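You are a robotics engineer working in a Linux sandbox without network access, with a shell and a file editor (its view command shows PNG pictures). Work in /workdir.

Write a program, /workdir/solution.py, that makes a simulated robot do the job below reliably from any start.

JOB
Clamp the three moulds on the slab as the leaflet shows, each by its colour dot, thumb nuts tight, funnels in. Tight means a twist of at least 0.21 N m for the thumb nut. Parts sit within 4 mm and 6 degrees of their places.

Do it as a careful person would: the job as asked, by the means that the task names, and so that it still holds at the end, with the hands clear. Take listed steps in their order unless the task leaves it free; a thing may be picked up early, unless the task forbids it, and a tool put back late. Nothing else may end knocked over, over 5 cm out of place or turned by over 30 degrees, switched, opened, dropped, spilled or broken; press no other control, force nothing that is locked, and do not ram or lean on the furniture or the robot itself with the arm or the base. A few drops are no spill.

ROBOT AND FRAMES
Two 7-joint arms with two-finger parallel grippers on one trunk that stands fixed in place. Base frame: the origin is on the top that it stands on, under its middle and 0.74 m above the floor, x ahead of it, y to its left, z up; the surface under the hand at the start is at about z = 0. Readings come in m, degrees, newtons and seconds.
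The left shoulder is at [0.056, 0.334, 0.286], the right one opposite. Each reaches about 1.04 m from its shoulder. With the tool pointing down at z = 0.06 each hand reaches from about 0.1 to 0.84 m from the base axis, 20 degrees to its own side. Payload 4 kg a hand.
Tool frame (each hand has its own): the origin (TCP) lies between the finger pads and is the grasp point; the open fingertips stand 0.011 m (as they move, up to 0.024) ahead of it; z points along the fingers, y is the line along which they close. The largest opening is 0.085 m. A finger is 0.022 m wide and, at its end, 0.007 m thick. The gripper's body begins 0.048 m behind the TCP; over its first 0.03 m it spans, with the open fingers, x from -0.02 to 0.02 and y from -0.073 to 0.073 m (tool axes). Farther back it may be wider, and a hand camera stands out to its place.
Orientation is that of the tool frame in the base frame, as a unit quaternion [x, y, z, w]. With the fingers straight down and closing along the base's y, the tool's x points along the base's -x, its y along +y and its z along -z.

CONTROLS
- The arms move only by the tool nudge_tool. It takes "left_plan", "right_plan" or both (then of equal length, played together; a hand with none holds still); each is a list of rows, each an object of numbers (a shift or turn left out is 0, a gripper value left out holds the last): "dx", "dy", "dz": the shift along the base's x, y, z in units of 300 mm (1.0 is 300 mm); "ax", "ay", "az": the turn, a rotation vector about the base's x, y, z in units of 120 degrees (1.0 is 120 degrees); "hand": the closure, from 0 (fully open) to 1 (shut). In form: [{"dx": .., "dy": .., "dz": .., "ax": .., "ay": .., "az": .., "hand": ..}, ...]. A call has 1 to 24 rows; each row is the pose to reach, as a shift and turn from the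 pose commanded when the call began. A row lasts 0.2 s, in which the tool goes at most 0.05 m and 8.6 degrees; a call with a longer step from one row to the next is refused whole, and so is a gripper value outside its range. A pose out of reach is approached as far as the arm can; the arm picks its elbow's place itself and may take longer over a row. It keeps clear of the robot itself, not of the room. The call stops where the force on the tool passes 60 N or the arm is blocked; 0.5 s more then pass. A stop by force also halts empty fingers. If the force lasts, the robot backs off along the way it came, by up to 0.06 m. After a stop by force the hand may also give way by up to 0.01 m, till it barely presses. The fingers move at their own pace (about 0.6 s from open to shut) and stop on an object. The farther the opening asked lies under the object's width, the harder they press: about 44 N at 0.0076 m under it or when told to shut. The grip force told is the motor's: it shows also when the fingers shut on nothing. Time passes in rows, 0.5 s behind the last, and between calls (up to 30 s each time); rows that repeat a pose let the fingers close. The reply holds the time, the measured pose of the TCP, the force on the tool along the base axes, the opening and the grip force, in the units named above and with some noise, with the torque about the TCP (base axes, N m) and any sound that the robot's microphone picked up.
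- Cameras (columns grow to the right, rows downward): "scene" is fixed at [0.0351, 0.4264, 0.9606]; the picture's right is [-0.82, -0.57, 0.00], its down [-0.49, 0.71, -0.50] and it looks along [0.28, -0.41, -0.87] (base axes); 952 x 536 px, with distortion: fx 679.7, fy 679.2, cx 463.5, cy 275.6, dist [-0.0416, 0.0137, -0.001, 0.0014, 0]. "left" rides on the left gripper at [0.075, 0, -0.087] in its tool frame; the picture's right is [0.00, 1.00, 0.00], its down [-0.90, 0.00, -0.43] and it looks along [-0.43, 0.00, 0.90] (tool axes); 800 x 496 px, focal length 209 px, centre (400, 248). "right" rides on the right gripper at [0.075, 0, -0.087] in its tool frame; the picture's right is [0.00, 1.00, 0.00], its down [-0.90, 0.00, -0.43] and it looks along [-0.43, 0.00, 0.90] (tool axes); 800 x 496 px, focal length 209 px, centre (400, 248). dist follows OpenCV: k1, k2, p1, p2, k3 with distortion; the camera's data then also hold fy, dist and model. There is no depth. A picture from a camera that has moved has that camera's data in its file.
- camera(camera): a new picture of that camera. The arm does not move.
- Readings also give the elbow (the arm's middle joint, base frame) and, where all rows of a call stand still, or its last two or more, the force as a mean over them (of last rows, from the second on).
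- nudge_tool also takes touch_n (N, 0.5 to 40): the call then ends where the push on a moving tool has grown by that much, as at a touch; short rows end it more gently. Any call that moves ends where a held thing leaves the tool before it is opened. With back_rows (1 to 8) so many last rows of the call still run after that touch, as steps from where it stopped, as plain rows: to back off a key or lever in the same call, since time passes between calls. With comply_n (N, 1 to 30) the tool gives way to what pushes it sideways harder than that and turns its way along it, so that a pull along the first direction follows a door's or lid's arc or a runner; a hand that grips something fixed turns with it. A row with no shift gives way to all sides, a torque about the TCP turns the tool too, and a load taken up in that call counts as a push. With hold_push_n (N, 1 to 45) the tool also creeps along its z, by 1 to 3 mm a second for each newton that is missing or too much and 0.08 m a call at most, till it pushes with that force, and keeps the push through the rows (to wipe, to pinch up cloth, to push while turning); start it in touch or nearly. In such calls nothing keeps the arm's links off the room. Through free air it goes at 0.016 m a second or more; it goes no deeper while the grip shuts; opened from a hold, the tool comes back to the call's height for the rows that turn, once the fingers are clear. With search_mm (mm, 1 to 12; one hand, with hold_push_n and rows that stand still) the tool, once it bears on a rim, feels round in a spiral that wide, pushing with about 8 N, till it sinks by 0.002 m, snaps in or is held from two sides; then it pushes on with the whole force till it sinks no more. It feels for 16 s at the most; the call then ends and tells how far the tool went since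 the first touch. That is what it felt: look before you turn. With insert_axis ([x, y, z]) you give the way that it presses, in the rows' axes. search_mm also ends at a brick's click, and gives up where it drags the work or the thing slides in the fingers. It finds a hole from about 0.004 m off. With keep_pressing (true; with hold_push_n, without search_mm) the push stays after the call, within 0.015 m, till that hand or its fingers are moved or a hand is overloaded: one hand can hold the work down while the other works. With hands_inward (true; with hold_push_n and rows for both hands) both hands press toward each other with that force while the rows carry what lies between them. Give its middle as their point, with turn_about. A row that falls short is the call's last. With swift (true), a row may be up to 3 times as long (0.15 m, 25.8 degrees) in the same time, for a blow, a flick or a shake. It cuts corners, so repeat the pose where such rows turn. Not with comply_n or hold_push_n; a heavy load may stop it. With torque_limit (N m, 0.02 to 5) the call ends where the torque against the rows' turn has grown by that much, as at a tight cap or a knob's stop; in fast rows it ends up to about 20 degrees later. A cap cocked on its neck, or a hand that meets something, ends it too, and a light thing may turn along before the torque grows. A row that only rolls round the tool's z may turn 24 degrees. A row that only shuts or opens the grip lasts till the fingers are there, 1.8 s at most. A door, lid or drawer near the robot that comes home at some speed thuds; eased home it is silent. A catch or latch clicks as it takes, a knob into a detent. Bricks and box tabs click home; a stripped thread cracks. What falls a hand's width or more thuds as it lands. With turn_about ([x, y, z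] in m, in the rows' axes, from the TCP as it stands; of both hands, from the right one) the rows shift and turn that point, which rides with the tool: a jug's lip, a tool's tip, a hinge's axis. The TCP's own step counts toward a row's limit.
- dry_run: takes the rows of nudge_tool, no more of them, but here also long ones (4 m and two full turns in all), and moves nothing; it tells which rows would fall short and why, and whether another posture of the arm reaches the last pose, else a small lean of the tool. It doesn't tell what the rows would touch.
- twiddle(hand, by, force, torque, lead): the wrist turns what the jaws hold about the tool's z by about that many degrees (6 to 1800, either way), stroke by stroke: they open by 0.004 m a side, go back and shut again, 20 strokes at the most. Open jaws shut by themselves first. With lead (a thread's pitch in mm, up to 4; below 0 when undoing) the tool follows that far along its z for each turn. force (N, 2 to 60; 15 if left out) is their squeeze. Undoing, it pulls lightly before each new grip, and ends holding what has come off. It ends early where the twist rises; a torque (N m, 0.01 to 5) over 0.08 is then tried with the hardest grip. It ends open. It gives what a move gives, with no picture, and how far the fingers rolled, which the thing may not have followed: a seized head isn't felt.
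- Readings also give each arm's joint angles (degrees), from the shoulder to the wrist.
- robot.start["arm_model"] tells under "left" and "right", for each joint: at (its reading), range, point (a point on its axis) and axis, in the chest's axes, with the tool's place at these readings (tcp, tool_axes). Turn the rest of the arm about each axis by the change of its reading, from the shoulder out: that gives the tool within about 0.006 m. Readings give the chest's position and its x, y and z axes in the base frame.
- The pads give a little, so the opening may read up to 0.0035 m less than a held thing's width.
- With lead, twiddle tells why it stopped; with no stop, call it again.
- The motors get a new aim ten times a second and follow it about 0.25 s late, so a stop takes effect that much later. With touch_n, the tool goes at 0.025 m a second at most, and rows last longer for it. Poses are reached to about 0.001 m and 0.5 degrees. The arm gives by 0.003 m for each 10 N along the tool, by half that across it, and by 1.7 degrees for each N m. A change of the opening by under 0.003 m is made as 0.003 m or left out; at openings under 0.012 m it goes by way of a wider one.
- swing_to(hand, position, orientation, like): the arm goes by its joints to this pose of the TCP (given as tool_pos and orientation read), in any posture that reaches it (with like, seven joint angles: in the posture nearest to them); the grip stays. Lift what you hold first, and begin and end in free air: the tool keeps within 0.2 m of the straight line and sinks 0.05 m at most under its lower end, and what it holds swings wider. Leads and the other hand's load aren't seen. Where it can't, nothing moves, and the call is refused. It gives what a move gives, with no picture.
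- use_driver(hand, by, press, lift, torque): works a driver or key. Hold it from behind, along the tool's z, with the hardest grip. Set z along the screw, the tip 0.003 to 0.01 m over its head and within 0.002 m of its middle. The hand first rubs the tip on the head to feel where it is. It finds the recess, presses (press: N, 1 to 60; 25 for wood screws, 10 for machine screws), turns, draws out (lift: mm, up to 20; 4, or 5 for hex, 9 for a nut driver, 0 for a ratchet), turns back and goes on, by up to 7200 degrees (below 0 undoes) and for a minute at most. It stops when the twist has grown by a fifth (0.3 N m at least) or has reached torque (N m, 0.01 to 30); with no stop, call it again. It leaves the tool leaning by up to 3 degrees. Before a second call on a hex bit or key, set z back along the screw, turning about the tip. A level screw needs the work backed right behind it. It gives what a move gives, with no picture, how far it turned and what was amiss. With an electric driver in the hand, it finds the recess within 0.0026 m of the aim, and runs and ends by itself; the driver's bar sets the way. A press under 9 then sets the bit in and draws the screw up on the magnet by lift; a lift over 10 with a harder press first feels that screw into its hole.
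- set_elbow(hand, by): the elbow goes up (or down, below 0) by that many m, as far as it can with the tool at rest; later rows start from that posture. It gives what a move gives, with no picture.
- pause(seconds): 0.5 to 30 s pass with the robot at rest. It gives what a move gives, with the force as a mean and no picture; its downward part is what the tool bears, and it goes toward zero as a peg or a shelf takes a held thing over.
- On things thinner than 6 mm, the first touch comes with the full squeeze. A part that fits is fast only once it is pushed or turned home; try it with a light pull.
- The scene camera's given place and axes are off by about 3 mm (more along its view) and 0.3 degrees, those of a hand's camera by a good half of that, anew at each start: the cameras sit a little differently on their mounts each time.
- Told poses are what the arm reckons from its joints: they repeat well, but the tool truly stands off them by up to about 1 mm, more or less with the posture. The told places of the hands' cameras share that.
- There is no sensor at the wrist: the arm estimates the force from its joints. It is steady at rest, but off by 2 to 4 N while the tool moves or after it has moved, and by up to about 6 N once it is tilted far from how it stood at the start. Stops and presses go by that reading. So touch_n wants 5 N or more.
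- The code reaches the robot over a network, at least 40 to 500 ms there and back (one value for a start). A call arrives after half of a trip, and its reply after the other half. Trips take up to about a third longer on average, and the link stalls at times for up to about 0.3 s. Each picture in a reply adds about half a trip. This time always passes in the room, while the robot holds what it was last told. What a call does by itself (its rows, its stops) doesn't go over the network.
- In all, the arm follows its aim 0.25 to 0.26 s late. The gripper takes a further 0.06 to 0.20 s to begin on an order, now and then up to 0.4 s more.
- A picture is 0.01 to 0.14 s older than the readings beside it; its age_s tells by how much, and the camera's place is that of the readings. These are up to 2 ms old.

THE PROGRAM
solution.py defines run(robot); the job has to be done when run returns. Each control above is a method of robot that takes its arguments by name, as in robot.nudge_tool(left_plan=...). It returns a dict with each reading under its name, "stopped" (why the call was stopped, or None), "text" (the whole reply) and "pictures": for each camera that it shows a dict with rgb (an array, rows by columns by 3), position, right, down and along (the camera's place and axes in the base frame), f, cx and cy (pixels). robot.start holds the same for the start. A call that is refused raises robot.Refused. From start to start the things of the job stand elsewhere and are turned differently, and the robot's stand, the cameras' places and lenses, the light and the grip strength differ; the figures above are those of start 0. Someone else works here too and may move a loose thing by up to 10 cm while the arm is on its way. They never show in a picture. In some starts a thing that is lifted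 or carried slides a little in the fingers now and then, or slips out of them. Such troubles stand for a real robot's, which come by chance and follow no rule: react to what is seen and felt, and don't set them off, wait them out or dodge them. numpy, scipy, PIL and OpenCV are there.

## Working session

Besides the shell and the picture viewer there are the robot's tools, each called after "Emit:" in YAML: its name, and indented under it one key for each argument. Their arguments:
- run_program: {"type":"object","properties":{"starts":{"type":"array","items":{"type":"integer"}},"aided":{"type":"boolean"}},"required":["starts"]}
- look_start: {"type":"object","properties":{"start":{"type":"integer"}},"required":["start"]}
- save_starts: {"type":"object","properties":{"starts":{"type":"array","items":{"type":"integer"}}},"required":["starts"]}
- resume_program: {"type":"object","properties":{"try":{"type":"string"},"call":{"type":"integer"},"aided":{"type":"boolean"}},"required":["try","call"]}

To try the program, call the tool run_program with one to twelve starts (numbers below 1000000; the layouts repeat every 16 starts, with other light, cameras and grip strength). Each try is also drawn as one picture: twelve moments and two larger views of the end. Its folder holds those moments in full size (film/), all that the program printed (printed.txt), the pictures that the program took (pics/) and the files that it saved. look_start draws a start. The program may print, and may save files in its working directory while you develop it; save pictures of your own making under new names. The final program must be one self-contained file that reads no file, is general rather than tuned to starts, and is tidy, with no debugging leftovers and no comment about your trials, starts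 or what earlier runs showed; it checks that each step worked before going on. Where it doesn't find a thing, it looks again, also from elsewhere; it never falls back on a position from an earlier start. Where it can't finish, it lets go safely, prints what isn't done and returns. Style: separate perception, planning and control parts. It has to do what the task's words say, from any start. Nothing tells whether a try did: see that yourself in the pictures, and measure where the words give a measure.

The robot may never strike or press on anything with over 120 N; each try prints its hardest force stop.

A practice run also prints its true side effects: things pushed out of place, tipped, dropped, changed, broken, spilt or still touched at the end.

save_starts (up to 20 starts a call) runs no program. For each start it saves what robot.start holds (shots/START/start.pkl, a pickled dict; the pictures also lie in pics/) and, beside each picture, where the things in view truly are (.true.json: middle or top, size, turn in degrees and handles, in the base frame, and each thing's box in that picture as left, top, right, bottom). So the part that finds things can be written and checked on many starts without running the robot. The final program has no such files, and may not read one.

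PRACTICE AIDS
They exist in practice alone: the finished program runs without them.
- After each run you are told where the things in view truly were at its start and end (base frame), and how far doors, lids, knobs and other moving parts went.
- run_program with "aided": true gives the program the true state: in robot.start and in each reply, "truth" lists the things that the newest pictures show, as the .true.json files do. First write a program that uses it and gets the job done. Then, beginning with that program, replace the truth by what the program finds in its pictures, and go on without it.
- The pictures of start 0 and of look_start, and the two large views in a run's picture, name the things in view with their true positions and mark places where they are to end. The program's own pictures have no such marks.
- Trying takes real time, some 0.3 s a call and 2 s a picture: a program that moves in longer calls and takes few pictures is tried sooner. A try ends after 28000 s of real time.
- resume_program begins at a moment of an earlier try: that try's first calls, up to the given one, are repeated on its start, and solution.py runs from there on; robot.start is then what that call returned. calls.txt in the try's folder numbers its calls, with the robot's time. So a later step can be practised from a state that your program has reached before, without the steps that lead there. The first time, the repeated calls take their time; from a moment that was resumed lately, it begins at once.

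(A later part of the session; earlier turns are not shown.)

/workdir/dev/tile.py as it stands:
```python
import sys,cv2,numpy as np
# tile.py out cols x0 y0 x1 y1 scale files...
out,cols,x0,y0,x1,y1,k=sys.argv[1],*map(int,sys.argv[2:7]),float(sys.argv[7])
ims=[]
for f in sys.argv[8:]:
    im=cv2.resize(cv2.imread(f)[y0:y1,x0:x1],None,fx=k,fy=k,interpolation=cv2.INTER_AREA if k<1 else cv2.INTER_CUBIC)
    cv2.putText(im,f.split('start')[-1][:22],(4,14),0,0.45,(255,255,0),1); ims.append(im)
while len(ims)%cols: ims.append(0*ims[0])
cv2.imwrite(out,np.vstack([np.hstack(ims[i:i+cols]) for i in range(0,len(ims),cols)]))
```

```bash
cd /workdir; ls runs/023_start274 | head -30; grep -n "TROUBLE\|INJECT\|=== \|LOST\|close look\|guesses" runs/023_start274/log.txt | tail -70 | cut -c1-230
```

```text
calls.txt
film
film.png
log.txt
o001.pkl
o001_pick.jpg
o002.pkl
o002_pick.jpg
o003.pkl
o003_aim.jpg
o004.pkl
o004_aim.jpg
o005.pkl
o005_after.jpg
o006.pkl
o006_pick.jpg
o007.pkl
o007_pick.jpg
o008.pkl
o008_aim.jpg
o009.pkl
o009_aim.jpg
o010.pkl
o010_after.jpg
o011.pkl
o011_pick.jpg
o012.pkl
o012_pick.jpg
o013.pkl
o013_aim.jpg
183: 518 #309 close look yellow cover 1.56 [ 0.297 -0.14   0.056] 1
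187: 518 #309 === transfer funnel left 1.5 True lean 15 15
206: 583 #344 === transfer funnel right 0.5 True lean 0 0
226: 634 #379 === transfer bar left 0.9 True lean 0 0
243: 672 #404 INJECT bar 13.1 1
245: 679 #409 TROUBLE injected slip
247: 681 #410 LOST bar
248: 700 #417 guesses [(np.float64(2.25), array([ 0.349, -0.092,  0.028]), 1)]
249: 718 #423 close look bar 1.78 [ 0.349 -0.092  0.028] 2
254: 718 #423 === shove bar left [ 0.001 -0.06   0.   ] d[347.1 65.3 50.0] r[-1.2 180.0 0.0]
255: 745 #426 LOST bar
256: 754 #429 TROUBLE there was no way to take the bar
257: 776 #438 guesses [(np.float64(2.09), array([ 0.35 , -0.144,  0.028]), 1), (np.float64(1.52), array([ 0.35 , -0.204,  0.028]), 2)]
258: 823 #450 close look bar 1.85 [ 0.348 -0.144  0.028] 0
262: 823 #450 === transfer bar left 3.9 False lean 0 0
279: 893 #483 === transfer bar left 0.3 True lean 0 0
303: 941 #516 === transfer nut right 3.7 True lean 0 0
320: 985 #542 INJECT nut 3.4 15
322: 993 #547 TROUBLE injected slip
324: 994 #548 LOST nut
325:1014 #555 guesses [(np.float64(1.34), array([0.25 , 0.032, 0.028]), 93), (0.0, array([-0.06 ,  0.311,  0.008]), 7), (0.0, array([-0.04 ,  0.175,  0.032]), 4), (0.0, array([-0.06 ,  0.236,  0.007]), 1)]
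326:1039 #563 close look nut 0.0 [0.256 0.034 0.029] 178
330:1082 #574 close look nut 0.0 [-0.032  0.092  0.095] 3
359:1082 #574 TROUBLE the left arm has no free way
360:1115 #576 === transfer nut right 0.5 True lean 0 0
370:1149 #597 TROUBLE the part slipped out of the fingers
372:1153 #598 LOST nut
375:1202 #621 guesses [(0.0, array([0.694, 0.109, 0.089]), 5), (0.0, array([0.352, 0.022, 0.026]), 1)]
376:1242 #634 close look nut 0.0 [0.745 0.042 0.07 ] 10
381:1268 #641 close look nut 0.0 [0.296 0.085 0.063] 176
387:1303 #658 guesses [(np.float64(0.96), array([ 0.657, -0.597,  0.013]), 26), (0.0, array([0.255, 0.026, 0.03 ]), 177), (0.0, array([0.639, 0.459, 0.016]), 177)]
388:1342 #667 close look nut 0.0 [ 0.664 -0.577  0.04 ] 163
392:1372 #675 close look nut 1.02 [0.252 0.03  0.028] 171
396:1408 #682 close look nut 0.0 [0.657 0.484 0.012] 175
399:1408 #682 === transfer nut right 0.5 True lean 0 0
435:1672 #738 guesses [(np.float64(0.79), array([ 0.664, -0.586,  0.016]), 18), (0.0, array([0.257, 0.035, 0.031]), 174), (0.0, array([0.643, 0.456, 0.013]), 178)]
436:1710 #747 close look nut 1.4 [ 0.661 -0.578  0.035] 91
440:1710 #747 === transfer nut right 6.1 False lean 31 60
447:1737 #753 TROUBLE the nut is not where it was
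448:1742 #755 === transfer nut right 6.4 False lean 47 45
450:1764 #758 LOST nut
453:1764 #758 TROUBLE the nut is not where it was
454:1788 #766 guesses [(np.float64(1.28), array([ 0.655, -0.585,  0.014]), 66), (0.0, array([ 0.542, -0.766,  0.012]), 15), (0.0, array([ 0.372, -0.754,  0.022]), 16)]
455:1809 #771 close look nut 0.0 [ 0.64  -0.613  0.01 ] 3
458:1830 #778 close look nut 0.0 [ 0.508 -0.781  0.003] 5
462:1854 #785 close look nut 0.0 [ 0.335 -0.802  0.007] 9
468:1892 #803 guesses [(np.float64(0.92), array([ 0.658, -0.599,  0.012]), 24), (np.float64(0.87), array([0.251, 0.031, 0.027]), 172), (0.0, array([0.673, 0.448, 0.01 ]), 3)]
471:1921 #808 close look nut 0.0 [ 0.649 -0.577  0.038] 173
474:1948 #817 close look nut 1.1 [0.252 0.031 0.029] 171
480:1990 #835 guesses [(np.float64(0.81), array([0.253, 0.031, 0.03 ]), 173), (np.float64(0.79), array([ 0.661, -0.585,  0.016]), 75), (0.0, array([-0.011, -0.78 ,  0.007]), 3)]
481:2028 #843 close look nut 0.96 [0.253 0.031 0.029] 176
485:2057 #852 close look nut 0.0 [ 0.661 -0.577  0.04 ] 167
489:2057 #852 TROUBLE the nut is not to be found
494:2130 #887 guesses [(np.float64(0.87), array([0.253, 0.031, 0.029]), 177), (np.float64(0.85), array([ 0.665, -0.585,  0.014]), 24), (0.0, array([ 0.003, -0.781,  0.005]), 4)]
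495:2168 #895 close look nut 0.0 [0.252 0.034 0.03 ] 177
499:2199 #904 close look nut 0.0 [ 0.664 -0.579  0.038] 158
503:2199 #904 TROUBLE the nut is not to be found
506:2240 #923 guesses [(np.float64(0.96), array([ 0.656, -0.595,  0.017]), 28), (np.float64(0.9), array([0.251, 0.031, 0.026]), 173), (0.0, array([0.675, 0.443, 0.005]), 2)]
507:2272 #928 close look nut 0.0 [ 0.649 -0.576  0.043] 176
510:2296 #936 close look nut 1.08 [0.251 0.029 0.027] 93
514:2310 #938 TROUBLE the nut is not to be found
517:2340 #955 guesses [(np.float64(0.84), array([0.252, 0.031, 0.028]), 175), (0.0, array([ 0.667, -0.592,  0.015]), 8), (0.0, array([-0.006, -0.775,  0.009]), 1)]
518:2378 #963 close look nut 1.01 [0.253 0.031 0.029] 178
522:2397 #968 close look nut 1.86 [ 0.665 -0.598  0.004] 1
524:2397 #968 === transfer nut right 3.5 False lean 30 30
528:2418 #971 TROUBLE the nut is not where it was
531:2453 #991 === transfer nut right 4.7 False lean 30 30
535:2473 #995 TROUBLE the nut is not where it was
537:2475 #996 TROUBLE there was no way to take the nut
539:2479 #997 TROUBLE there was no way to take the nut
```

```bash
cd /workdir; sed -n 320,400p runs/023_start274/log.txt | cut -c1-200; ls runs/023_start274/*search* | tr '\n' ' '
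```

```text
 985 #542 INJECT nut 3.4 15
 989 #544   stopped nudge_tool stopped in row 10 (right hand): the force on the tool changed by as much as was asked; the commanded pose now lies on the row's line, as far along as the tool got
 993 #547 TROUBLE injected slip
 994 #548 DROPPED nut d[294.4 40.8 162.6] r[68.7 -165.9 0.2] 0.0
 994 #548 LOST nut
1014 #555 guesses [(np.float64(1.34), array([0.25 , 0.032, 0.028]), 93), (0.0, array([-0.06 ,  0.311,  0.008]), 7), (0.0, array([-0.04 ,  0.175,  0.032]), 4), (0.0, array([-0.06 ,  0.236,  0.007]), 1)
1039 #563 close look nut 0.0 [0.256 0.034 0.029] 178
1039 #563   pic o076
1039 #563   pic o077
1039 #563   pic o078
1082 #574 close look nut 0.0 [-0.032  0.092  0.095] 3
1082 #574   pic o079
1082 #574   pic o080
1082 #574   pic o081
1082 #574   state s082 the left arm has no free way
1082 #574 visit the left arm has no free way
1082 #574   state s083 the left arm has no free way
1082 #574 visit the left arm has no free way
1082 #574   state s084 the left arm has no free way
1082 #574 visit the left arm has no free way
1082 #574   state s085 the left arm has no free way
1082 #574 visit the left arm has no free way
1082 #574   state s086 the left arm has no free way
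1082 #574 visit the left arm has no free way
1082 #574   state s087 the left arm has no free way
1082 #574 visit the left arm has no free way
1082 #574   state s088 the left arm has no free way
1082 #574 visit the left arm has no free way
1082 #574   state s089 the left arm has no free way
1082 #574 visit the left arm has no free way
1082 #574   state s090 the left arm has no free way
1082 #574 visit the left arm has no free way
1082 #574   state s091 the left arm has no free way
1082 #574 visit the left arm has no free way
1082 #574   state s092 the left arm has no free way
1082 #574 visit the left arm has no free way
1082 #574   state s093 the left arm has no free way
1082 #574 visit the left arm has no free way
1082 #574   state s094 the left arm has no free way
1082 #574 TROUBLE the left arm has no free way
1115 #576 === transfer nut right 0.5 True lean 0 0
1132 #582 loose nut 0.98 64 0
1132 #582   pic o095
1132 #582 pick nut True d[0.2 -2.3 0.0] r[0.0 0.0 0.0]
1134 #584 loose nut 0.92 64 0
1134 #584   pic o096
1134 #584 pick nut True d[0.6 -2.6 0.0] r[0.0 0.0 0.0]
1146 #594 gripped 0.0295 0.03 36.6 [1.0, 0.9, 0.4]
1149 #597 in hand d[-0.3 0.2 0.6] r[-0.2 -0.4 0.2] agr 1.00 54 1 [0.3  0.08 0.43 0.45 0.8  0.46]
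1149 #597   state s097 the part slipped out of the fingers
1149 #597 TROUBLE the part slipped out of the fingers
1153 #598 DROPPED nut d[500.3 -230.6 153.3] r[-33.4 -176.7 0.2] 0.0
1153 #598 LOST nut
1181 #615 follow slab [(np.float64(0.99), 'd[-0.9 0.3 -0.4] r[-0.0 0.0 -0.1]'), (np.float64(0.99), 'd[-0.9 0.3 -0.4] r[-0.0 0.0 -0.1]')]
1181 #615 stock: missing [('nut', '')] ['pink', 'blue', 'yellow']
1202 #621 guesses [(0.0, array([0.694, 0.109, 0.089]), 5), (0.0, array([0.352, 0.022, 0.026]), 1)]
1242 #634 close look nut 0.0 [0.745 0.042 0.07 ] 10
1242 #634   pic o098
1242 #634   pic o099
1242 #634   pic o100
1242 #634   pic o101
1268 #641 close look nut 0.0 [0.296 0.085 0.063] 176
1268 #641   pic o102
1268 #641   pic o103
1268 #641   pic o104
1303 #658 follow slab [(np.float64(0.97), 'd[0.0 -0.2 -0.6] r[0.0 0.0 0.2]'), (np.float64(0.96), 'd[0.0 -0.2 -0.6] r[0.0 0.0 0.2]'), (0.0, 'd[1.0 -152.0 0.0] r[0.0 0.0 -0.0]')]
1303 #658 stock: missing [('nut', '')] ['pink', 'blue', 'yellow']
1303 #658 guesses [(np.float64(0.96), array([ 0.657, -0.597,  0.013]), 26), (0.0, array([0.255, 0.026, 0.03 ]), 177), (0.0, array([0.639, 0.459, 0.016]), 177)]
1342 #667 close look nut 0.0 [ 0.664 -0.577  0.04 ] 163
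1342 #667   pic o105
1342 #667   pic o106
1342 #667   pic o107
1372 #675 close look nut 1.02 [0.252 0.03  0.028] 171
1372 #675   pic o108
1372 #675   pic o109
1372 #675   pic o110
1408 #682 close look nut 0.0 [0.657 0.484 0.012] 175
1408 #682   pic o111
1408 #682   pic o112
1408 #682 === transfer nut right 0.5 True lean 0 0
1431 #686 loose nut 1.00 64 0
runs/023_start274/o019_search.jpg runs/023_start274/o020_search.jpg runs/023_start274/o021_search.jpg runs/023_start274/o041_search.jpg runs/023_start274/o042_search.jpg runs/023_start274/o043_search.jpg runs/023_start274/o056_search.jpg runs/023_start274/o057_search.jpg runs/023_start274/o058_search.jpg runs/023_start274/o060_search.jpg runs/023_start274/o061_search.jpg runs/023_start274/o062_search.jpg runs/023_start274/o076_search.jpg runs/023_start274/o077_search.jpg runs/023_start274/o078_search.jpg runs/023_start274/o079_search.jpg runs/023_start274/o080_search.jpg runs/023_start274/o081_search.jpg runs/023_start274/o098_search.jpg runs/023_start274/o099_search.jpg runs/023_start274/o100_search.jpg runs/023_start274/o101_search.jpg runs/023_start274/o102_search.jpg runs/023_start274/o103_search.jpg runs/023_start274/o104_search.jpg runs/023_start274/o105_search.jpg runs/023_start274/o106_search.jpg runs/023_start274/o107_search.jpg runs/023_start274/o108_search.jpg runs/023_start274/o109_search.jpg runs/023_start274/o110_search.jpg runs/023_start274/o111_search.jpg runs/023_start274/o112_search.jpg runs/023_start274/o119_search.jpg runs/023_start274/o120_search.jpg runs/023_start274/o121_search.jpg runs/023_start274/o125_search.jpg runs/023_start274/o126_search.jpg runs/023_start274/o127_search.jpg runs/023_start274/o128_search.jpg runs/023_start274/o129_search.jpg runs/023_start274/o130_search.jpg runs/023_start274/o131_search.jpg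 runs/023_start274/o132_search.jpg runs/023_start274/o134_search.jpg runs/023_start274/o135_search.jpg runs/023_start274/o136_search.jpg runs/023_start274/o137_search.jpg runs/023_start274/o138_search.jpg runs/023_start274/o139_search.jpg runs/023_start274/o140_search.jpg runs/023_start274/o141_search.jpg runs/023_start274/o142_search.jpg runs/023_start274/o143_search.jpg runs/023_start274/o144_search.jpg runs/023_start274/o145_search.jpg runs/023_start274/o146_search.jpg runs/023_start274/o147_search.jpg runs/023_start274/o148_search.jpg runs/023_start274/o149_search.jpg runs/023_start274/o150_search.jpg runs/023_start274/o151_search.jpg runs/023_start274/o152_search.jpg runs/023_start274/o153_search.jpg runs/023_start274/o154_search.jpg runs/023_start274/o155_search.jpg runs/023_start274/o156_search.jpg runs/023_start274/o157_search.jpg runs/023_start274/o158_search.jpg runs/023_start274/o159_search.jpg 
```

```bash
cd /workdir; R=runs/023_start274; python3 dev/tile.py /tmp/w/a.png 3 300 150 800 650 1 $R/o076_search.jpg $R/o077_search.jpg $R/o078_search.jpg $R/o108_search.jpg $R/o109_search.jpg $R/o110_search.jpg; python3 dev/tile.py /tmp/w/b.png 3 300 150 800 650 1 $R/o119_search.jpg $R/o120_search.jpg $R/o121_search.jpg $R/o105_search.jpg $R/o106_search.jpg $R/o107_search.jpg
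```

```text
(no output)
```

View /tmp/w/a.png

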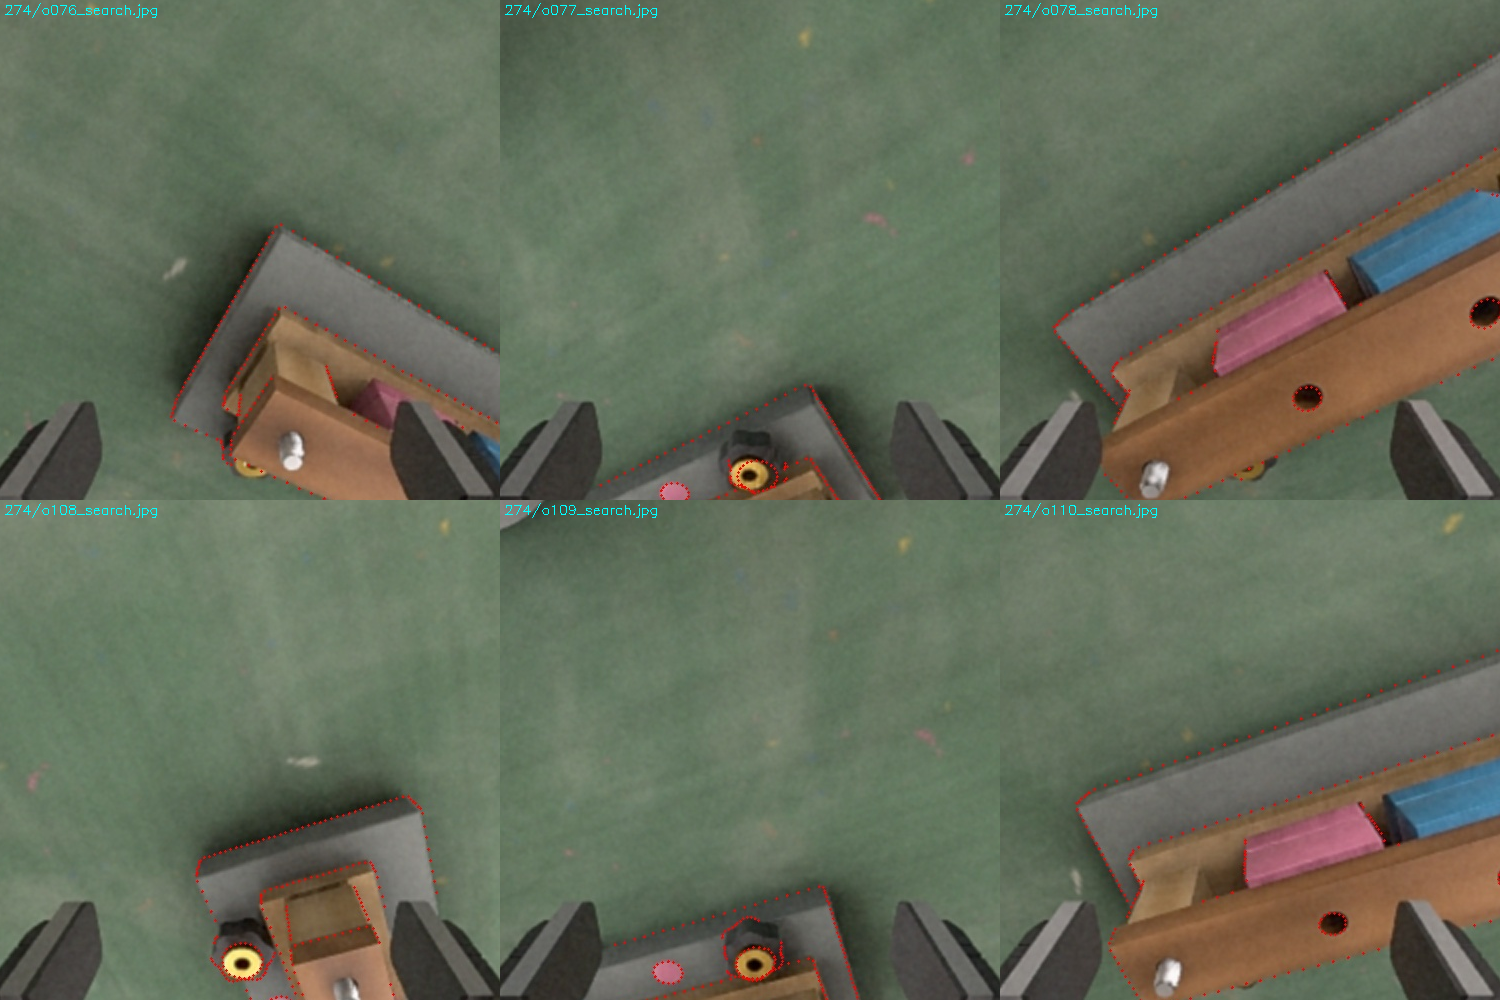

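View /tmp/w/b.png

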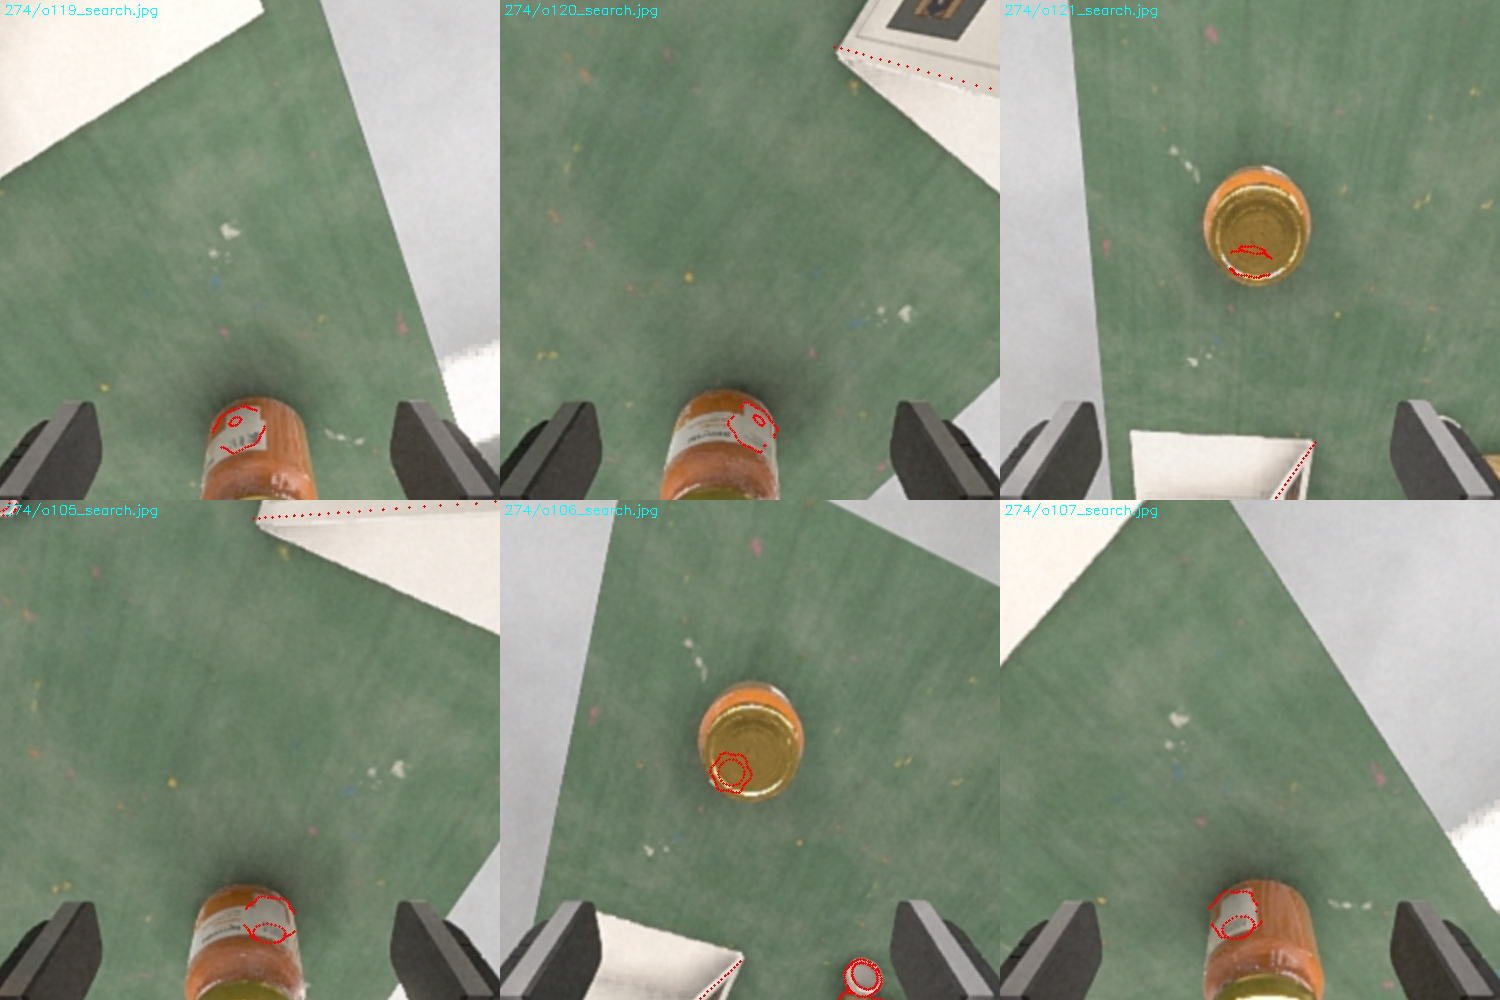

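```bash
cd /workdir; cat src/30_perception.py; sed -n 215,325p src/35_detection.py
```

```text
# ============================================================================
# Perception: pictures, colours and the fit of a part's outline
# ============================================================================

# Each material's tint: its warmth (red over blue) and its greenness, in logarithms.
TINTS = {"table": (0, 0.238), "grey": (0.01, 0.035), "wood": (0.3, 0.095), "brown": (0.31, 0), "yellow": (0.68, 0.42),
         "pink": (0.19, -0.42), "blue": (-0.5, 0.22), "teal": (-0.24, 0.31)}
MATERIALS = list(TINTS)
AKIN = {"wood": "brown", "brown": "wood"}  # in strong light one can pass for the other
UNSEEN = 255


def is_among(labels, *materials):
    return np.isin(labels, [MATERIALS.index(material) for material in materials if material])


class View:
    """A picture from a hand's camera, with its place and the robot's parts that block it."""

    def __init__(self, picture, place, tool, blockers):
        self.place, self.tool, self.blockers = place, tool, blockers
        self.focal, self.centre = picture["f"], np.array([picture["cx"], picture["cy"]]) - 0.5
        self.image = cv2.GaussianBlur(picture["rgb"].astype(np.float32), (0, 0), 0.6)
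        tint = np.log(cv2.GaussianBlur(self.image, (0, 0), 0.6) + 4) @ np.float32([[0.5, -0.5], [0, 1], [-0.5, -0.5]])
        tints = np.float32(list(TINTS.values()))
        self.labels = np.uint8(((tint - self.cast(tint)) @ tints.T - (tints ** 2).sum(1) / 2).argmax(2))

    def cast(self, tint):
        """The colour cast of the light and the camera, judged by the table; some of its greenness is lost to sheen."""
        ground, tint = self.ground(), tint[1::4, 1::4]
        middle = (np.abs(ground[..., :2] - (0.4, 0)) < (0.35, 0.62)).all(2)
        table = tint[middle & (np.abs(tint - TINTS["table"]) < (0.3, 0.1)).all(2)]
        return np.float32((np.median(table, 0) - TINTS["table"]) * (1, 0.65) if len(table) > 100 else (0, 0))

    def ground(self):
        """Where the ray through every fourth pixel meets the table's plane."""
        height, width = self.image.shape[:2]
        rays = self.rays(np.stack(np.meshgrid(np.arange(1.5, width, 4), np.arange(1.5, height, 4)), -1))
        return self.eye + rays * (self.eye[2] / np.maximum(-rays[..., 2:], 0.15))

    def rays(self, pixels):
        """The way through each pixel from the eye to a depth of 1."""
        return (pixels - self.centre) / self.focal @ self.place[:3, :2].T + self.place[:3, 2]

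    @property
    def eye(self):
        return self.place[:3, 3]

    def depth(self, points):
        return (points - self.eye) @ self.place[:3, 2]

    def project(self, points):
        local = (points - self.eye) @ self.place[:3, :3]
        return self.focal * local[..., :2] / np.maximum(local[..., 2:], 1e-3) + self.centre

    def shows(self, points, solids=(), grow=0.0015):
        """Whether each point is in the picture, with neither the robot nor a solid before it."""
        pixels = self.project(points)
        shown = (self.depth(points) > 0.03) & ((pixels > 3) & (pixels < np.array(self.image.shape[1::-1]) - 4)).all(1)
        for solid in itertools.chain(self.blockers, solids):
            if shown.any():
                shown[shown] = ~solid.hides(self.eye, points[shown], grow)
        return shown

    def colours(self, pixels):
        return cv2.remap(self.image, pixels.astype(np.float32), None, cv2.INTER_CUBIC, borderMode=cv2.BORDER_REPLICATE)

    def shades(self, points):
        """The logarithm of the brightness at some points."""
        return np.log(self.colours(self.project(points)[None])[0].mean(1).clip(0) + 4)

    @cached_property
    def open_labels(self):
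        """The labels, with UNSEEN wherever the robot hides the table."""
        ground = self.ground()
        shown = np.uint8(self.shows(ground.reshape(-1, 3), grow=0.003).reshape(ground.shape[:2]))
        return np.where(cv2.resize(shown, self.labels.shape[::-1], interpolation=cv2.INTER_NEAREST), self.labels, UNSEEN)

    def labels_at(self, points, labels=None):
        labels = self.open_labels if labels is None else labels
        return cv2.remap(labels, self.project(points).astype(np.float32), None, cv2.INTER_NEAREST, borderValue=UNSEEN)

    def is_made_of(self, pixels, *materials):
        columns, rows = np.moveaxis(np.clip(np.rint(pixels), 0, np.array(self.labels.shape[::-1]) - 1).astype(int), -1, 0)
        return is_among(self.labels[rows, columns], *materials)


class Trace:
    """A thing's outline as some views should show it, with the edges found across each of its points."""

    STEP = 0.25  # pixels between the samples across the outline

    def __init__(self, views, thing, solids, reach):
        self.offsets = np.arange(-reach, reach + self.STEP, self.STEP)
        parts = [self.sample(view, thing, solids) for view in views]
        self.points, self.slopes, self.contrast, self.strength = (np.concatenate(part) for part in zip(*parts))
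        self.view_index = np.repeat(np.arange(len(views)), [len(part[0]) for part in parts])

    def sample(self, view, thing, solids):
        rows = thing.shape.outline(apply(inverse(thing.pose), view.eye))
        rows = rows[view.shows(apply(thing.pose, rows[:, :3]), solids)]
        if not len(rows):
            return (np.zeros((0, 3)),) * 2 + (np.zeros((0, len(self.offsets))),) * 2
        points, rotation = apply(thing.pose, rows[:, :3]), thing.pose[:3, :3]
        pixels = view.project(points)
        rates = (view.project(points[:, None] + 1e-5 * np.eye(3)) - pixels[:, None]) / 1e-5
        normals = unit(np.einsum("ni,nij->nj", rows[:, 3:6] @ rotation.T, rates))[:, ::-1] * [1, -1]
        slopes = np.einsum("nij,nj->ni", rates, normals)
        outward = np.where((slopes * (rows[:, 6:9] @ rotation.T)).sum(1, keepdims=True) < 0, -1, 1)
        normals, slopes = normals * outward, slopes * outward

        def across(extra):
            return pixels[:, None] + (self.offsets + extra)[:, None] * normals[:, None]

        inner, outer = view.colours(across(-0.5)), view.colours(across(0.5))
        contrast = np.where(rows[:, 9:] == MOUTH, (inner - outer).mean(2).clip(0), np.linalg.norm(outer - inner, axis=2))
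        relative = contrast / ((inner + outer).mean(2) / 2 + 25)
        materials = thing.material, AKIN.get(thing.material)
        inside = view.is_made_of(across(-1.5), *materials) | view.is_made_of(across(-2.5), *materials)
        outside = ~view.is_made_of(across(2.5), thing.material) | (rows[:, 9:] != SILHOUETTE)
        strength = relative / (relative + 0.12) * (0.25 + inside * (0.4 + 0.35 * outside))
        return points, slopes, contrast, strength

    def rates(self, frame):
        """Pixels by which each point crosses its edge for a shift along and a turn about a frame's axes."""
        return np.hstack([self.slopes @ frame[:3, :3], np.cross(self.points - frame[:3, 3], self.slopes) @ frame[:3, :3]])

    def search(self, rates, spread):
        """The step, within about twice the spread, that lays the outline on the strongest edges."""
        random = np.random.default_rng(0)
        pick = slice(None, None, len(rates) // 200 + 1)
        rates, rows = rates[pick], np.arange(len(rates[pick]))
        steps = random.standard_normal((2400, 6)) * spread * np.linspace(0, 1.3, 2400)[:, None] ** 0.3
        for blur in (2.0, 1.2, 0.6, 0.3):
            strength = ndimage.gaussian_filter1d(self.strength[pick], blur / self.STEP, axis=1)
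            index = np.clip(np.rint((steps @ rates.T - self.offsets[0]) / self.STEP), 0, len(self.offsets) - 1)
            score = strength[rows, index.astype(int)].mean(1) - 0.002 * ((steps / spread) ** 2).sum(1)
            best = steps[np.argsort(-score)[:30]]
            scatter = np.linalg.cholesky(np.linalg.inv(rates.T @ rates / len(rates) / (0.4 * blur) ** 2 + np.diag(4 / spread ** 2)))
            steps = np.vstack([best, np.repeat(best, 30, 0) + random.standard_normal((900, 6)) @ scatter.T])
        return best[0]

    def edges(self, width):
        """Each point's offset to its nearest clear edge, and that edge's weight."""
        peaks = (self.contrast == ndimage.maximum_filter1d(self.contrast, 5, axis=1)) * self.strength
        peaks = peaks * np.exp(-0.5 * (self.offsets / width) ** 2)
        rows, index = np.arange(len(peaks)), peaks[:, 2:-2].argmax(1) + 2
        before, at, after = (self.contrast[rows, index + step] for step in (-2, 0, 2))
        fine = np.clip((before - after) / np.minimum(2 * (before - 2 * at + after), -1e-6), -0.5, 0.5)
        return self.offsets[index] + 2 * self.STEP * fine, self.strength[rows, index]

    def solve(self, rates, spread, drift, width):
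        """The robust least-squares step towards the edges, and its covariance; drift is the step so far."""
        offsets, weights = self.edges(width)
        step = np.zeros(len(spread))
        for _ in range(5):
            trust = weights ** 2 / (1 + ((offsets - rates @ step) / (0.6 * width)) ** 2) ** 2 / 0.4 ** 2
            covariance = np.linalg.inv(rates.T @ (rates * trust[:, None]) + np.diag(spread ** -2.0))
            step = covariance @ (rates.T @ (trust * offsets) - drift / spread ** 2)
        return step, covariance

    def agreement(self):
        """The share of the outline that lies on an edge, with the thing's colour inside it."""
        offsets, weights = self.edges(1.0)
        return float(((np.abs(offsets) < 1.1) & (weights > 0.2)).mean())


@dataclass
class Fit:
    pose: np.ndarray
    agreement: float = 0.0
    points: int = 0
    errors: np.ndarray = field(default_factory=lambda: np.full(6, np.inf))
    cautious: np.ndarray = None  # the pose moved only in the ways that the view shows well


def spread_of(x, y, z, about_x, about_y, about_z):
    """Standard deviations along and about a frame's axes, from millimetres and degrees."""
    return np.r_[np.array([x, y, z]) / 1000, np.radians([about_x, about_y, about_z])]


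def fit_outline(views, thing, solids, spread, frame=None):
    """Fit a thing to the views, moving it along and about a frame's axes (by default the base's, at its middle)."""
    trial = replace(thing)
    frame = pose(thing.middle) if frame is None else frame
    radius = np.linalg.norm(thing.shape.size) / 2
    nearest = max(min(np.linalg.norm(view.eye - thing.middle) for view in views), 0.08)
    wide = np.clip(2.2 * (spread[:3].max() + radius * spread[3:].max()) * views[0].focal / nearest, 4, 30)
    drift = np.zeros(6)
    for reach, width in ((wide, None), (5, None), (3, 1.2), (3, 0.8), (3, 0.6)):
        trace = Trace(views, trial, solids, reach)
        if len(trace.points) < 8:
            return Fit(thing.pose)
        rates = trace.rates(frame)
        if width is None:
            step = trace.search(rates, spread if reach == wide else np.minimum(spread, spread_of(1, 1, 1, 2, 2, 2)))
        else:
            step, covariance = trace.solve(rates, spread, drift, width)
        drift += step
        trial.pose = frame @ twist(drift) @ inverse(frame) @ thing.pose
    prior = np.diag((spread / 2.5) ** 2)
    cautious = frame @ twist(prior @ np.linalg.solve(prior + 20 * covariance, drift)) @ inverse(frame) @ thing.pose
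    return Fit(trial.pose, trace.agreement(), len(trace.points), np.sqrt(np.diag(covariance)), cautious)


            shown = np.array([view.shows(points.reshape(-1, 3), solids, -0.001).reshape(points.shape[:2]) for view in self.views])
            grey = is_among([view.labels_at(points) for view in self.views], "grey")
            scores += weight * (grey & shown).sum((0, 2)) / (shown.sum((0, 2)) + 1)
        chosen = []
        for index in np.argsort(-scores):
            if scores[index] > 0.45 and all(angle(poses[index][:3, 2], other[:3, 2]) > 35 for other in chosen):
                chosen.append(poses[index])
        return [Thing("funnel", guess) for guess in chosen[:3]]

    def has_its_shade(self, thing):
        """A nut is much darker than the table in places, and a funnel is lighter in places."""
        size = thing.shape.size
        body = np.vstack([circle(share * size[0] / 2, 24) + height * size[2] * Z for share, height in ((0.1, 1), (0.7, 0.7), (0.94, 0.97))])
        body, around = apply(thing.pose, body), circle(0.035, 24) + thing.middle * [1, 1, 0]
        views = nearest_views(self.views, thing, (), 3)
        if thing.kind == "nut":
            return any(view.shades(body).min() < np.median(view.shades(around)) - 0.4 for view in views)
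        return np.percentile(views[0].shades(body), 85) > np.percentile(views[0].shades(around), 30) + 0.1


def read_dots(views, slab):
    """The colours of the slab's dots along its x, or None if they do not show as three different ones."""
    colours = []
    for station in STATIONS:
        points = apply(slab.pose, circle(0.003, 8) + (station, DOT_Y, SLAB_TOP))
        labels = np.array([view.labels_at(points[None]) for view in views])
        votes = [is_among(labels, colour).sum() for colour in COLOURS]
        colours.append(COLOURS[np.argmax(votes)] if max(votes) > 3 else None)
    return colours if set(colours) == set(COLOURS) else None


class Clutter:
    """Whatever else stands on the table: the space over covered ground that no view has seen through."""

    CELL, LEVELS = 0.01, np.arange(0, 0.41, 0.01)
    TALLEST = 0.28

    def __init__(self, views, things, former=None):
        ground = grid(WORK_AREA, self.CELL)
        covered, empty = np.zeros(ground.shape[:2], bool), np.zeros(ground.shape[:2] + self.LEVELS.shape, bool)
        for view in views:
            labels = self.unexplained(view, things)
            covered |= view.labels_at(ground, labels) == 1
            for index in np.flatnonzero(self.LEVELS < view.eye[2] - 0.05):
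                empty[..., index] |= view.labels_at(ground + self.LEVELS[index] * Z, labels) == 0
        table = np.zeros(covered.shape, np.uint8)
        patches = ndimage.label(ndimage.binary_opening(empty[..., 0], np.ones((4, 4))))[0]
        bare = (patches > 0) & np.isin(patches, patches[np.linalg.norm(ground - (0.35, 0, 0), axis=2) < 0.35])
        if bare.any():
            cv2.fillConvexPoly(table, cv2.convexHull(np.argwhere(bare)[:, ::-1].astype(np.int32)), 1)
        self.ground, self.empty, self.table = ground, empty, table > 0
        heights = np.where(~empty & (self.LEVELS <= self.TALLEST), self.LEVELS, 0).max(2)
        if former:
            self.table |= former.table
            covered |= former.heights >= 0
            heights = np.where(former.heights >= 0, np.minimum(heights, former.heights), heights)
        covered = ndimage.binary_opening(covered & ~empty[..., 0] & self.table, np.ones((3, 3)))
        self.heights = np.where(covered, heights, -1.0)
        self.measure()

    def find_leaflet(self, views):
        """The leaflet, as the leaning board that best fills the largest covered patch, or None."""
        patches, count = ndimage.label(self.heights >= 0)
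        sizes = np.bincount(patches.ravel(), minlength=2)[1:]
        if sizes.max() * self.CELL ** 2 < 0.04:
            return None
        spots = self.ground[patches == sizes.argmax() + 1]
        middle, sides, turned = cv2.minAreaRect(np.float32(spots[:, :2]))
        spots = spots[np.linalg.norm(spots[:, :2] - middle, axis=1) < 0.08]
        across, up = np.linspace(-0.2, 0.2, 17), np.linspace(0.005, 0.3, 12)
        board = apply(LEAFLET_BOARD, [(x, y, 0) for x in across for y in up[[0, 5, 11]]] + [(x, y, 0) for x in across[::16] for y in up])
        fringe = apply(LEAFLET_BOARD, [(x, 0.005, 0.012) for x in across] + [(x * 1.11, y, 0) for x in across[::16] for y in up])
        results = []
        for facing in turned + 90 * (sides[1] > sides[0]) + np.array([0, 180]):
            places = [pose(spot) @ turn(Z, facing + aside) for aside in range(-12, 13, 2) for spot in spots]
            filled, clear = (ndimage.map_coordinates(self.empty, self.cells(np.array([apply(place, points) for place in places])),
                                                     order=0, mode="nearest").mean(1) for points in (board, fringe))
            scores = clear - 2 * filled
            merit, leaflet = confirm(views, Thing("leaflet", places[scores.argmax()]), [], spread_of(6, 6, 1, 0.2, 0.2, 2))
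            results.append((merit + scores.max(), leaflet))
        merit, leaflet = max(results, key=lambda result: result[0])
        return leaflet if merit > 1 else None

    @staticmethod
    def unexplained(view, things):
        """A picture of 0 for the table, 1 for anything unknown and UNSEEN for the robot and the parts."""
        other = cv2.morphologyEx(np.uint8(~is_among(view.labels, "table")), cv2.MORPH_OPEN, np.ones((4, 4)))
        known = (view.open_labels == UNSEEN) | region_of(view, solids_of(things), 0.006, 0.05)
        return np.where(known, np.uint8(UNSEEN), other)

    def measure(self):
        filled = self.LEVELS <= self.heights[..., None]
        self.gaps = ndimage.distance_transform_edt(~filled) * self.CELL - 0.008 if filled.any() else np.ones(filled.shape)

    def cells(self, points):
        return np.moveaxis((points - self.ground[0, 0]) / self.CELL, -1, 0)

    def gap(self, points):
        return ndimage.map_coordinates(self.gaps, self.cells(points), order=1, mode="nearest")

    def is_over_table(self, points):
        return ndimage.map_coordinates(self.table, self.cells(points)[:2], order=0).all()

    def forget(self, thing):
        """Take out what has turned out to be a part."""
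        part = thing.bounds().gap(self.ground + thing.middle[2] * Z) < 0.03
        if (self.heights[part] >= 0).any():
            self.heights[part] = -1.0
            self.measure()
```

```bash
cd /workdir; cat /tmp/w/f1.py; cat /tmp/w/g5.py; cat /tmp/d3.py; cat dev/lib.py; cat /tmp/two.sh /tmp/w/two.sh
```

```text
exec(open('/workdir/dev/lib.py').read()); exec(open('/workdir/dev/sets.py').read())
def views_between(run,lo,hi):
    calls=[l.split() for l in open(run+'/calls.txt')]; cams=[int(c[0]) for c in calls if c[-1]=='camera']
    pics=sorted(f for f in glob.glob(run+'/pics/*.png') if '/000_' not in f)
    return [picview(pics[i]) for i,c in enumerate(cams) if lo<=c<=hi]
def show(G): print([(round(m,2),t.middle.round(3).tolist(),round(tilt_of(t.pose))) for m,t in G],flush=True)
if __name__=='__main__':
  for run,sets in [('245',((44,53,0.32),(54,63,0.21),(64,83,None))),('234',((58,66,0.32),(67,84,None)))][int(sys.argv[1]):][:1]:
    run='/workdir/runs/021_start'+run
    things=[t for t in loadpic(run+'/o002.pkl')[1] if t.kind!='frame']
    for lo,hi,r in sets:
        t0=time.time(); views=views_between(run,lo,hi); F=FallenFinder(views,area_about([0.2,0.03],r) if r else WORK_AREA,things,'frame','')
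        print(run[-3:],len(views),[(s[:3,3].round(3).tolist(),round(yaw_of(s))) for s in F.spots()]); show(F.guesses()); print(time.time()-t0)
import sys
__name__='x'
exec(open('/tmp/d1.py').read()); exec(open('/workdir/dev/sets.py').read())
cases=[]
run='/workdir/runs/022_start263'
for k in (69,72):
    L=[loadpic(run+'/o%03d.pkl'%i) for i in range(k,k+3)]; cases.append(([l[0] for l in L],L[0][1][:-1],np.array([0.446,0.0235,0.030])))
for d in drops():
    if '%s.%d'%(d['run'],d['i']) in('182.4','183.3'): cases.append((views_of(d),list(d['known']),np.array(d['true']['centre'])))
rows=[]
for views,things,c in cases:
    F=FallenFinder(views,area_about(c,0.09),things,'nut','')
    print(c.round(3),[s[:3,3].round(3).tolist() for s in F.spots()])
    best=None
    for yaw in (0,20,40):
        t=Thing('nut',pose(c)@turn(Z,yaw)@turn(X,180)@shift(z=-NUT/2)); fit=fit_outline(views,t,solids_of(things),spread_of(2,2,1,3,3,10)); t.pose=fit.pose
        print('  ',round(fit.agreement,2),fit.points,F.coverage(t.middle[None],Rotation.from_matrix(t.pose[None,:3,:3])).round(2),round(float(F.overspill(t)),2),t.middle.round(3),round(tilt_of(t.pose)))
    a=[];b=[]
    for v,s in list(zip(views,F.signs))[:3]:
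        u=np.clip(np.rint(v.project(c[None])[0]).astype(int),30,(769,465)); sl=np.s_[u[1]-30:u[1]+30,u[0]-30:u[0]+30]
        im=cv2.resize(np.uint8(255*(v.image[sl]/255).clip(0,1)**0.6)[:,:,::-1],None,fx=5,fy=5)
        P=apply(t.pose,t.shape.outline(apply(inverse(t.pose),v.eye))[:,:3])
        for q in v.project(P): cv2.circle(im,tuple(((q-u+30.5)*5).astype(int).tolist()),1,(0,0,255),-1)
        a.append(im); b.append(cv2.resize(np.dstack([np.uint8(127+127*s[sl][...,0])]*3),None,fx=5,fy=5))
    while len(a)<3: a.append(0*a[0]); b.append(0*b[0])
    rows.append(np.hstack(a+b))
cv2.imwrite('/tmp/a.png',np.vstack(rows))
import sys
__name__='x'
exec(open('/tmp/d1.py').read())
part=int(sys.argv[1]); only=sys.argv[2:]
for n,d in enumerate(drops()):
    key='%s.%d'%(d['run'],d['i'])
    if n%2!=part or (only and key not in only and d['kind'] not in only): continue
    V=views_of(d); t0=time.time()
    # earlier dropped parts are not in the known list: add them as rough obstacles
    known=list(d['known'])
    T=d['truth']; T=T['things'] if isinstance(T,dict) else T
    for t in T:
        k=t['name'].split()[-1]; c=t['name'].split()[0] if k in SOFT else ''
        if k in SHAPES and t is not d['true'] and not any(o.kind==k and np.linalg.norm(o.middle[:2]-t['centre'][:2])<0.015 for o in known):
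            known.append(Thing(k,pose(t['centre'])@turn(Z,t['yaw'])@turn(Y,t['tilt'] if k in ROUND else 0)@shift(z=-SHAPES[k].size[2]/2),c))
    F=FallenFinder(V,[span(0.6,m) for m in d['place'][:2]],known,d['kind'],d['colour']); G=F.guesses(); F.results=G; r=G[0][1] if G and G[0][0] else None; t=d['true']
    if r is None: print(key,d['kind'],'NONE t%d'%t['tilt'],[round(m,2) for m,_ in F.results]); continue
    mid=apply(r.pose,t['size'][2]/2*Z); e=np.linalg.norm(mid-t['centre'])*1e3; te=tilt_of(r.pose)-t['tilt']
    if d['kind']=='bar' and t['tilt']>100: te=180-t['tilt']-tilt_of(r.pose)
    print(key,d['kind'],'t%d'%t['tilt'],'err %.0f %.0f'%(e,te),'BAD' if e>5 or abs(te)>10 else '','%.0fs'%(time.time()-t0),sorted([round(float(m),2) for m,_ in F.results if m],reverse=True)[:3])
import sys, glob, pickle, time; sys.path.insert(0,'/workdir/dev')
for _f in sorted(glob.glob('/workdir/src/*.py')): exec(compile(open(_f).read(),_f,'exec'))
from data import load
LOG=DRAW=lambda *a:None
def D(o,r): return 'd[%s] r[%s]'%(' '.join('%.1f'%v for v in np.array(o)*1e3),' '.join('%.1f'%v for v in r))
def P6(T): return D(*difference(np.eye(4),T))
_run=run
exec(open('/workdir/dev/collect.py').read().split('def run')[0])
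def mkview(p,mount=np.eye(4)):
    side=p['cam']; r=p['read']
    tool=pose(r[side+'_tool_pos'],Rotation.from_quat(r[side+'_orientation']).as_matrix())
    place=pose(p['position'],Rotation.from_matrix(np.column_stack([p['right'],p['down'],p['along']])).as_matrix())
    return View(p,place@mount,tool,[s.moved(tool) for s in hand_solids(r[side+'_finger_gap'])]+TRUNK)
def draw(view,things,scale=2,solids=()):
    im=cv2.resize((255*(view.image/255).clip(0,1)**0.75).astype(np.uint8)[:,:,::-1],None,fx=scale,fy=scale,interpolation=cv2.INTER_CUBIC)
    for t in things:
        rows=t.shape.outline(apply(inverse(t.pose),view.eye)); P=apply(t.pose,rows[:,:3])
        ok=view.shows(P,[s for o in things if o is not t for s in o.solids()]+list(solids))
        for u in view.project(P[ok]): cv2.circle(im,tuple(np.round(((u+.5)*scale-.5)*4).astype(int)),4,(0,0,255),-1,shift=2)
    return im
WANTED=[(k,'') for k in('slab','frame','bar','holder','nut','nut','funnel','funnel','funnel')]+[(k,c) for k in('block','cover') for c in COLOURS]
def mkviews(d,sel):
    ch={s:Chain(d['model'][s],np.array(d['chest'])) for s in('left','right')}; out=[]
    for p in d['shots']:
        if p['cam']=='scene' or not sel(p): continue
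        v=mkview(p); v.blockers=v.blockers[:-5]+[Solid(s.place,s.half+0.006,s.is_round) for s in TRUNK]
        for s,c in ch.items():
            pts,_,tool=c.forward(np.radians(p['read'][s+'_joint angles'])[None]); pts=pts[0]
            v.blockers+=[Solid.rod(c.shoulder*[1,1,0],c.shoulder+0.06*Z,0.058),Solid.rod(pts[1],pts[3],0.065),Solid.rod(pts[3],pts[5],0.06)]
            if s!=p['cam']: v.blockers.append(Solid.rod(pts[5],apply(tool[0],0.03*Z),0.1))
        out.append(v)
    return out
def loadpic(f):
    d=pickle.load(open(f,'rb')); rgb=cv2.imdecode(d['image'],1)
    v=View(dict(rgb=rgb,f=d.get('f',209.),cx=400,cy=248),d['place'],d['tool'],[Solid(*b) for b in d['blockers']]); v.raw=rgb
    return v,[Thing(*t) for t in d['things']]
s=$1; shift; (OMP_NUM_THREADS=1 OPENBLAS_NUM_THREADS=1 python3 $s 0 "$@" > /tmp/o0.txt 2>&1 &  OMP_NUM_THREADS=1 OPENBLAS_NUM_THREADS=1 python3 $s 1 "$@" > /tmp/o1.txt 2>&1; wait); cat /tmp/o0.txt /tmp/o1.txt
export OMP_NUM_THREADS=1 OPENBLAS_NUM_THREADS=1
f=$1; shift
python3 $f 0 "$@" > /tmp/w/o0.txt 2>&1 & python3 $f 1 "$@" > /tmp/w/o1.txt 2>&1; wait; cat /tmp/w/o0.txt /tmp/w/o1.txt
```

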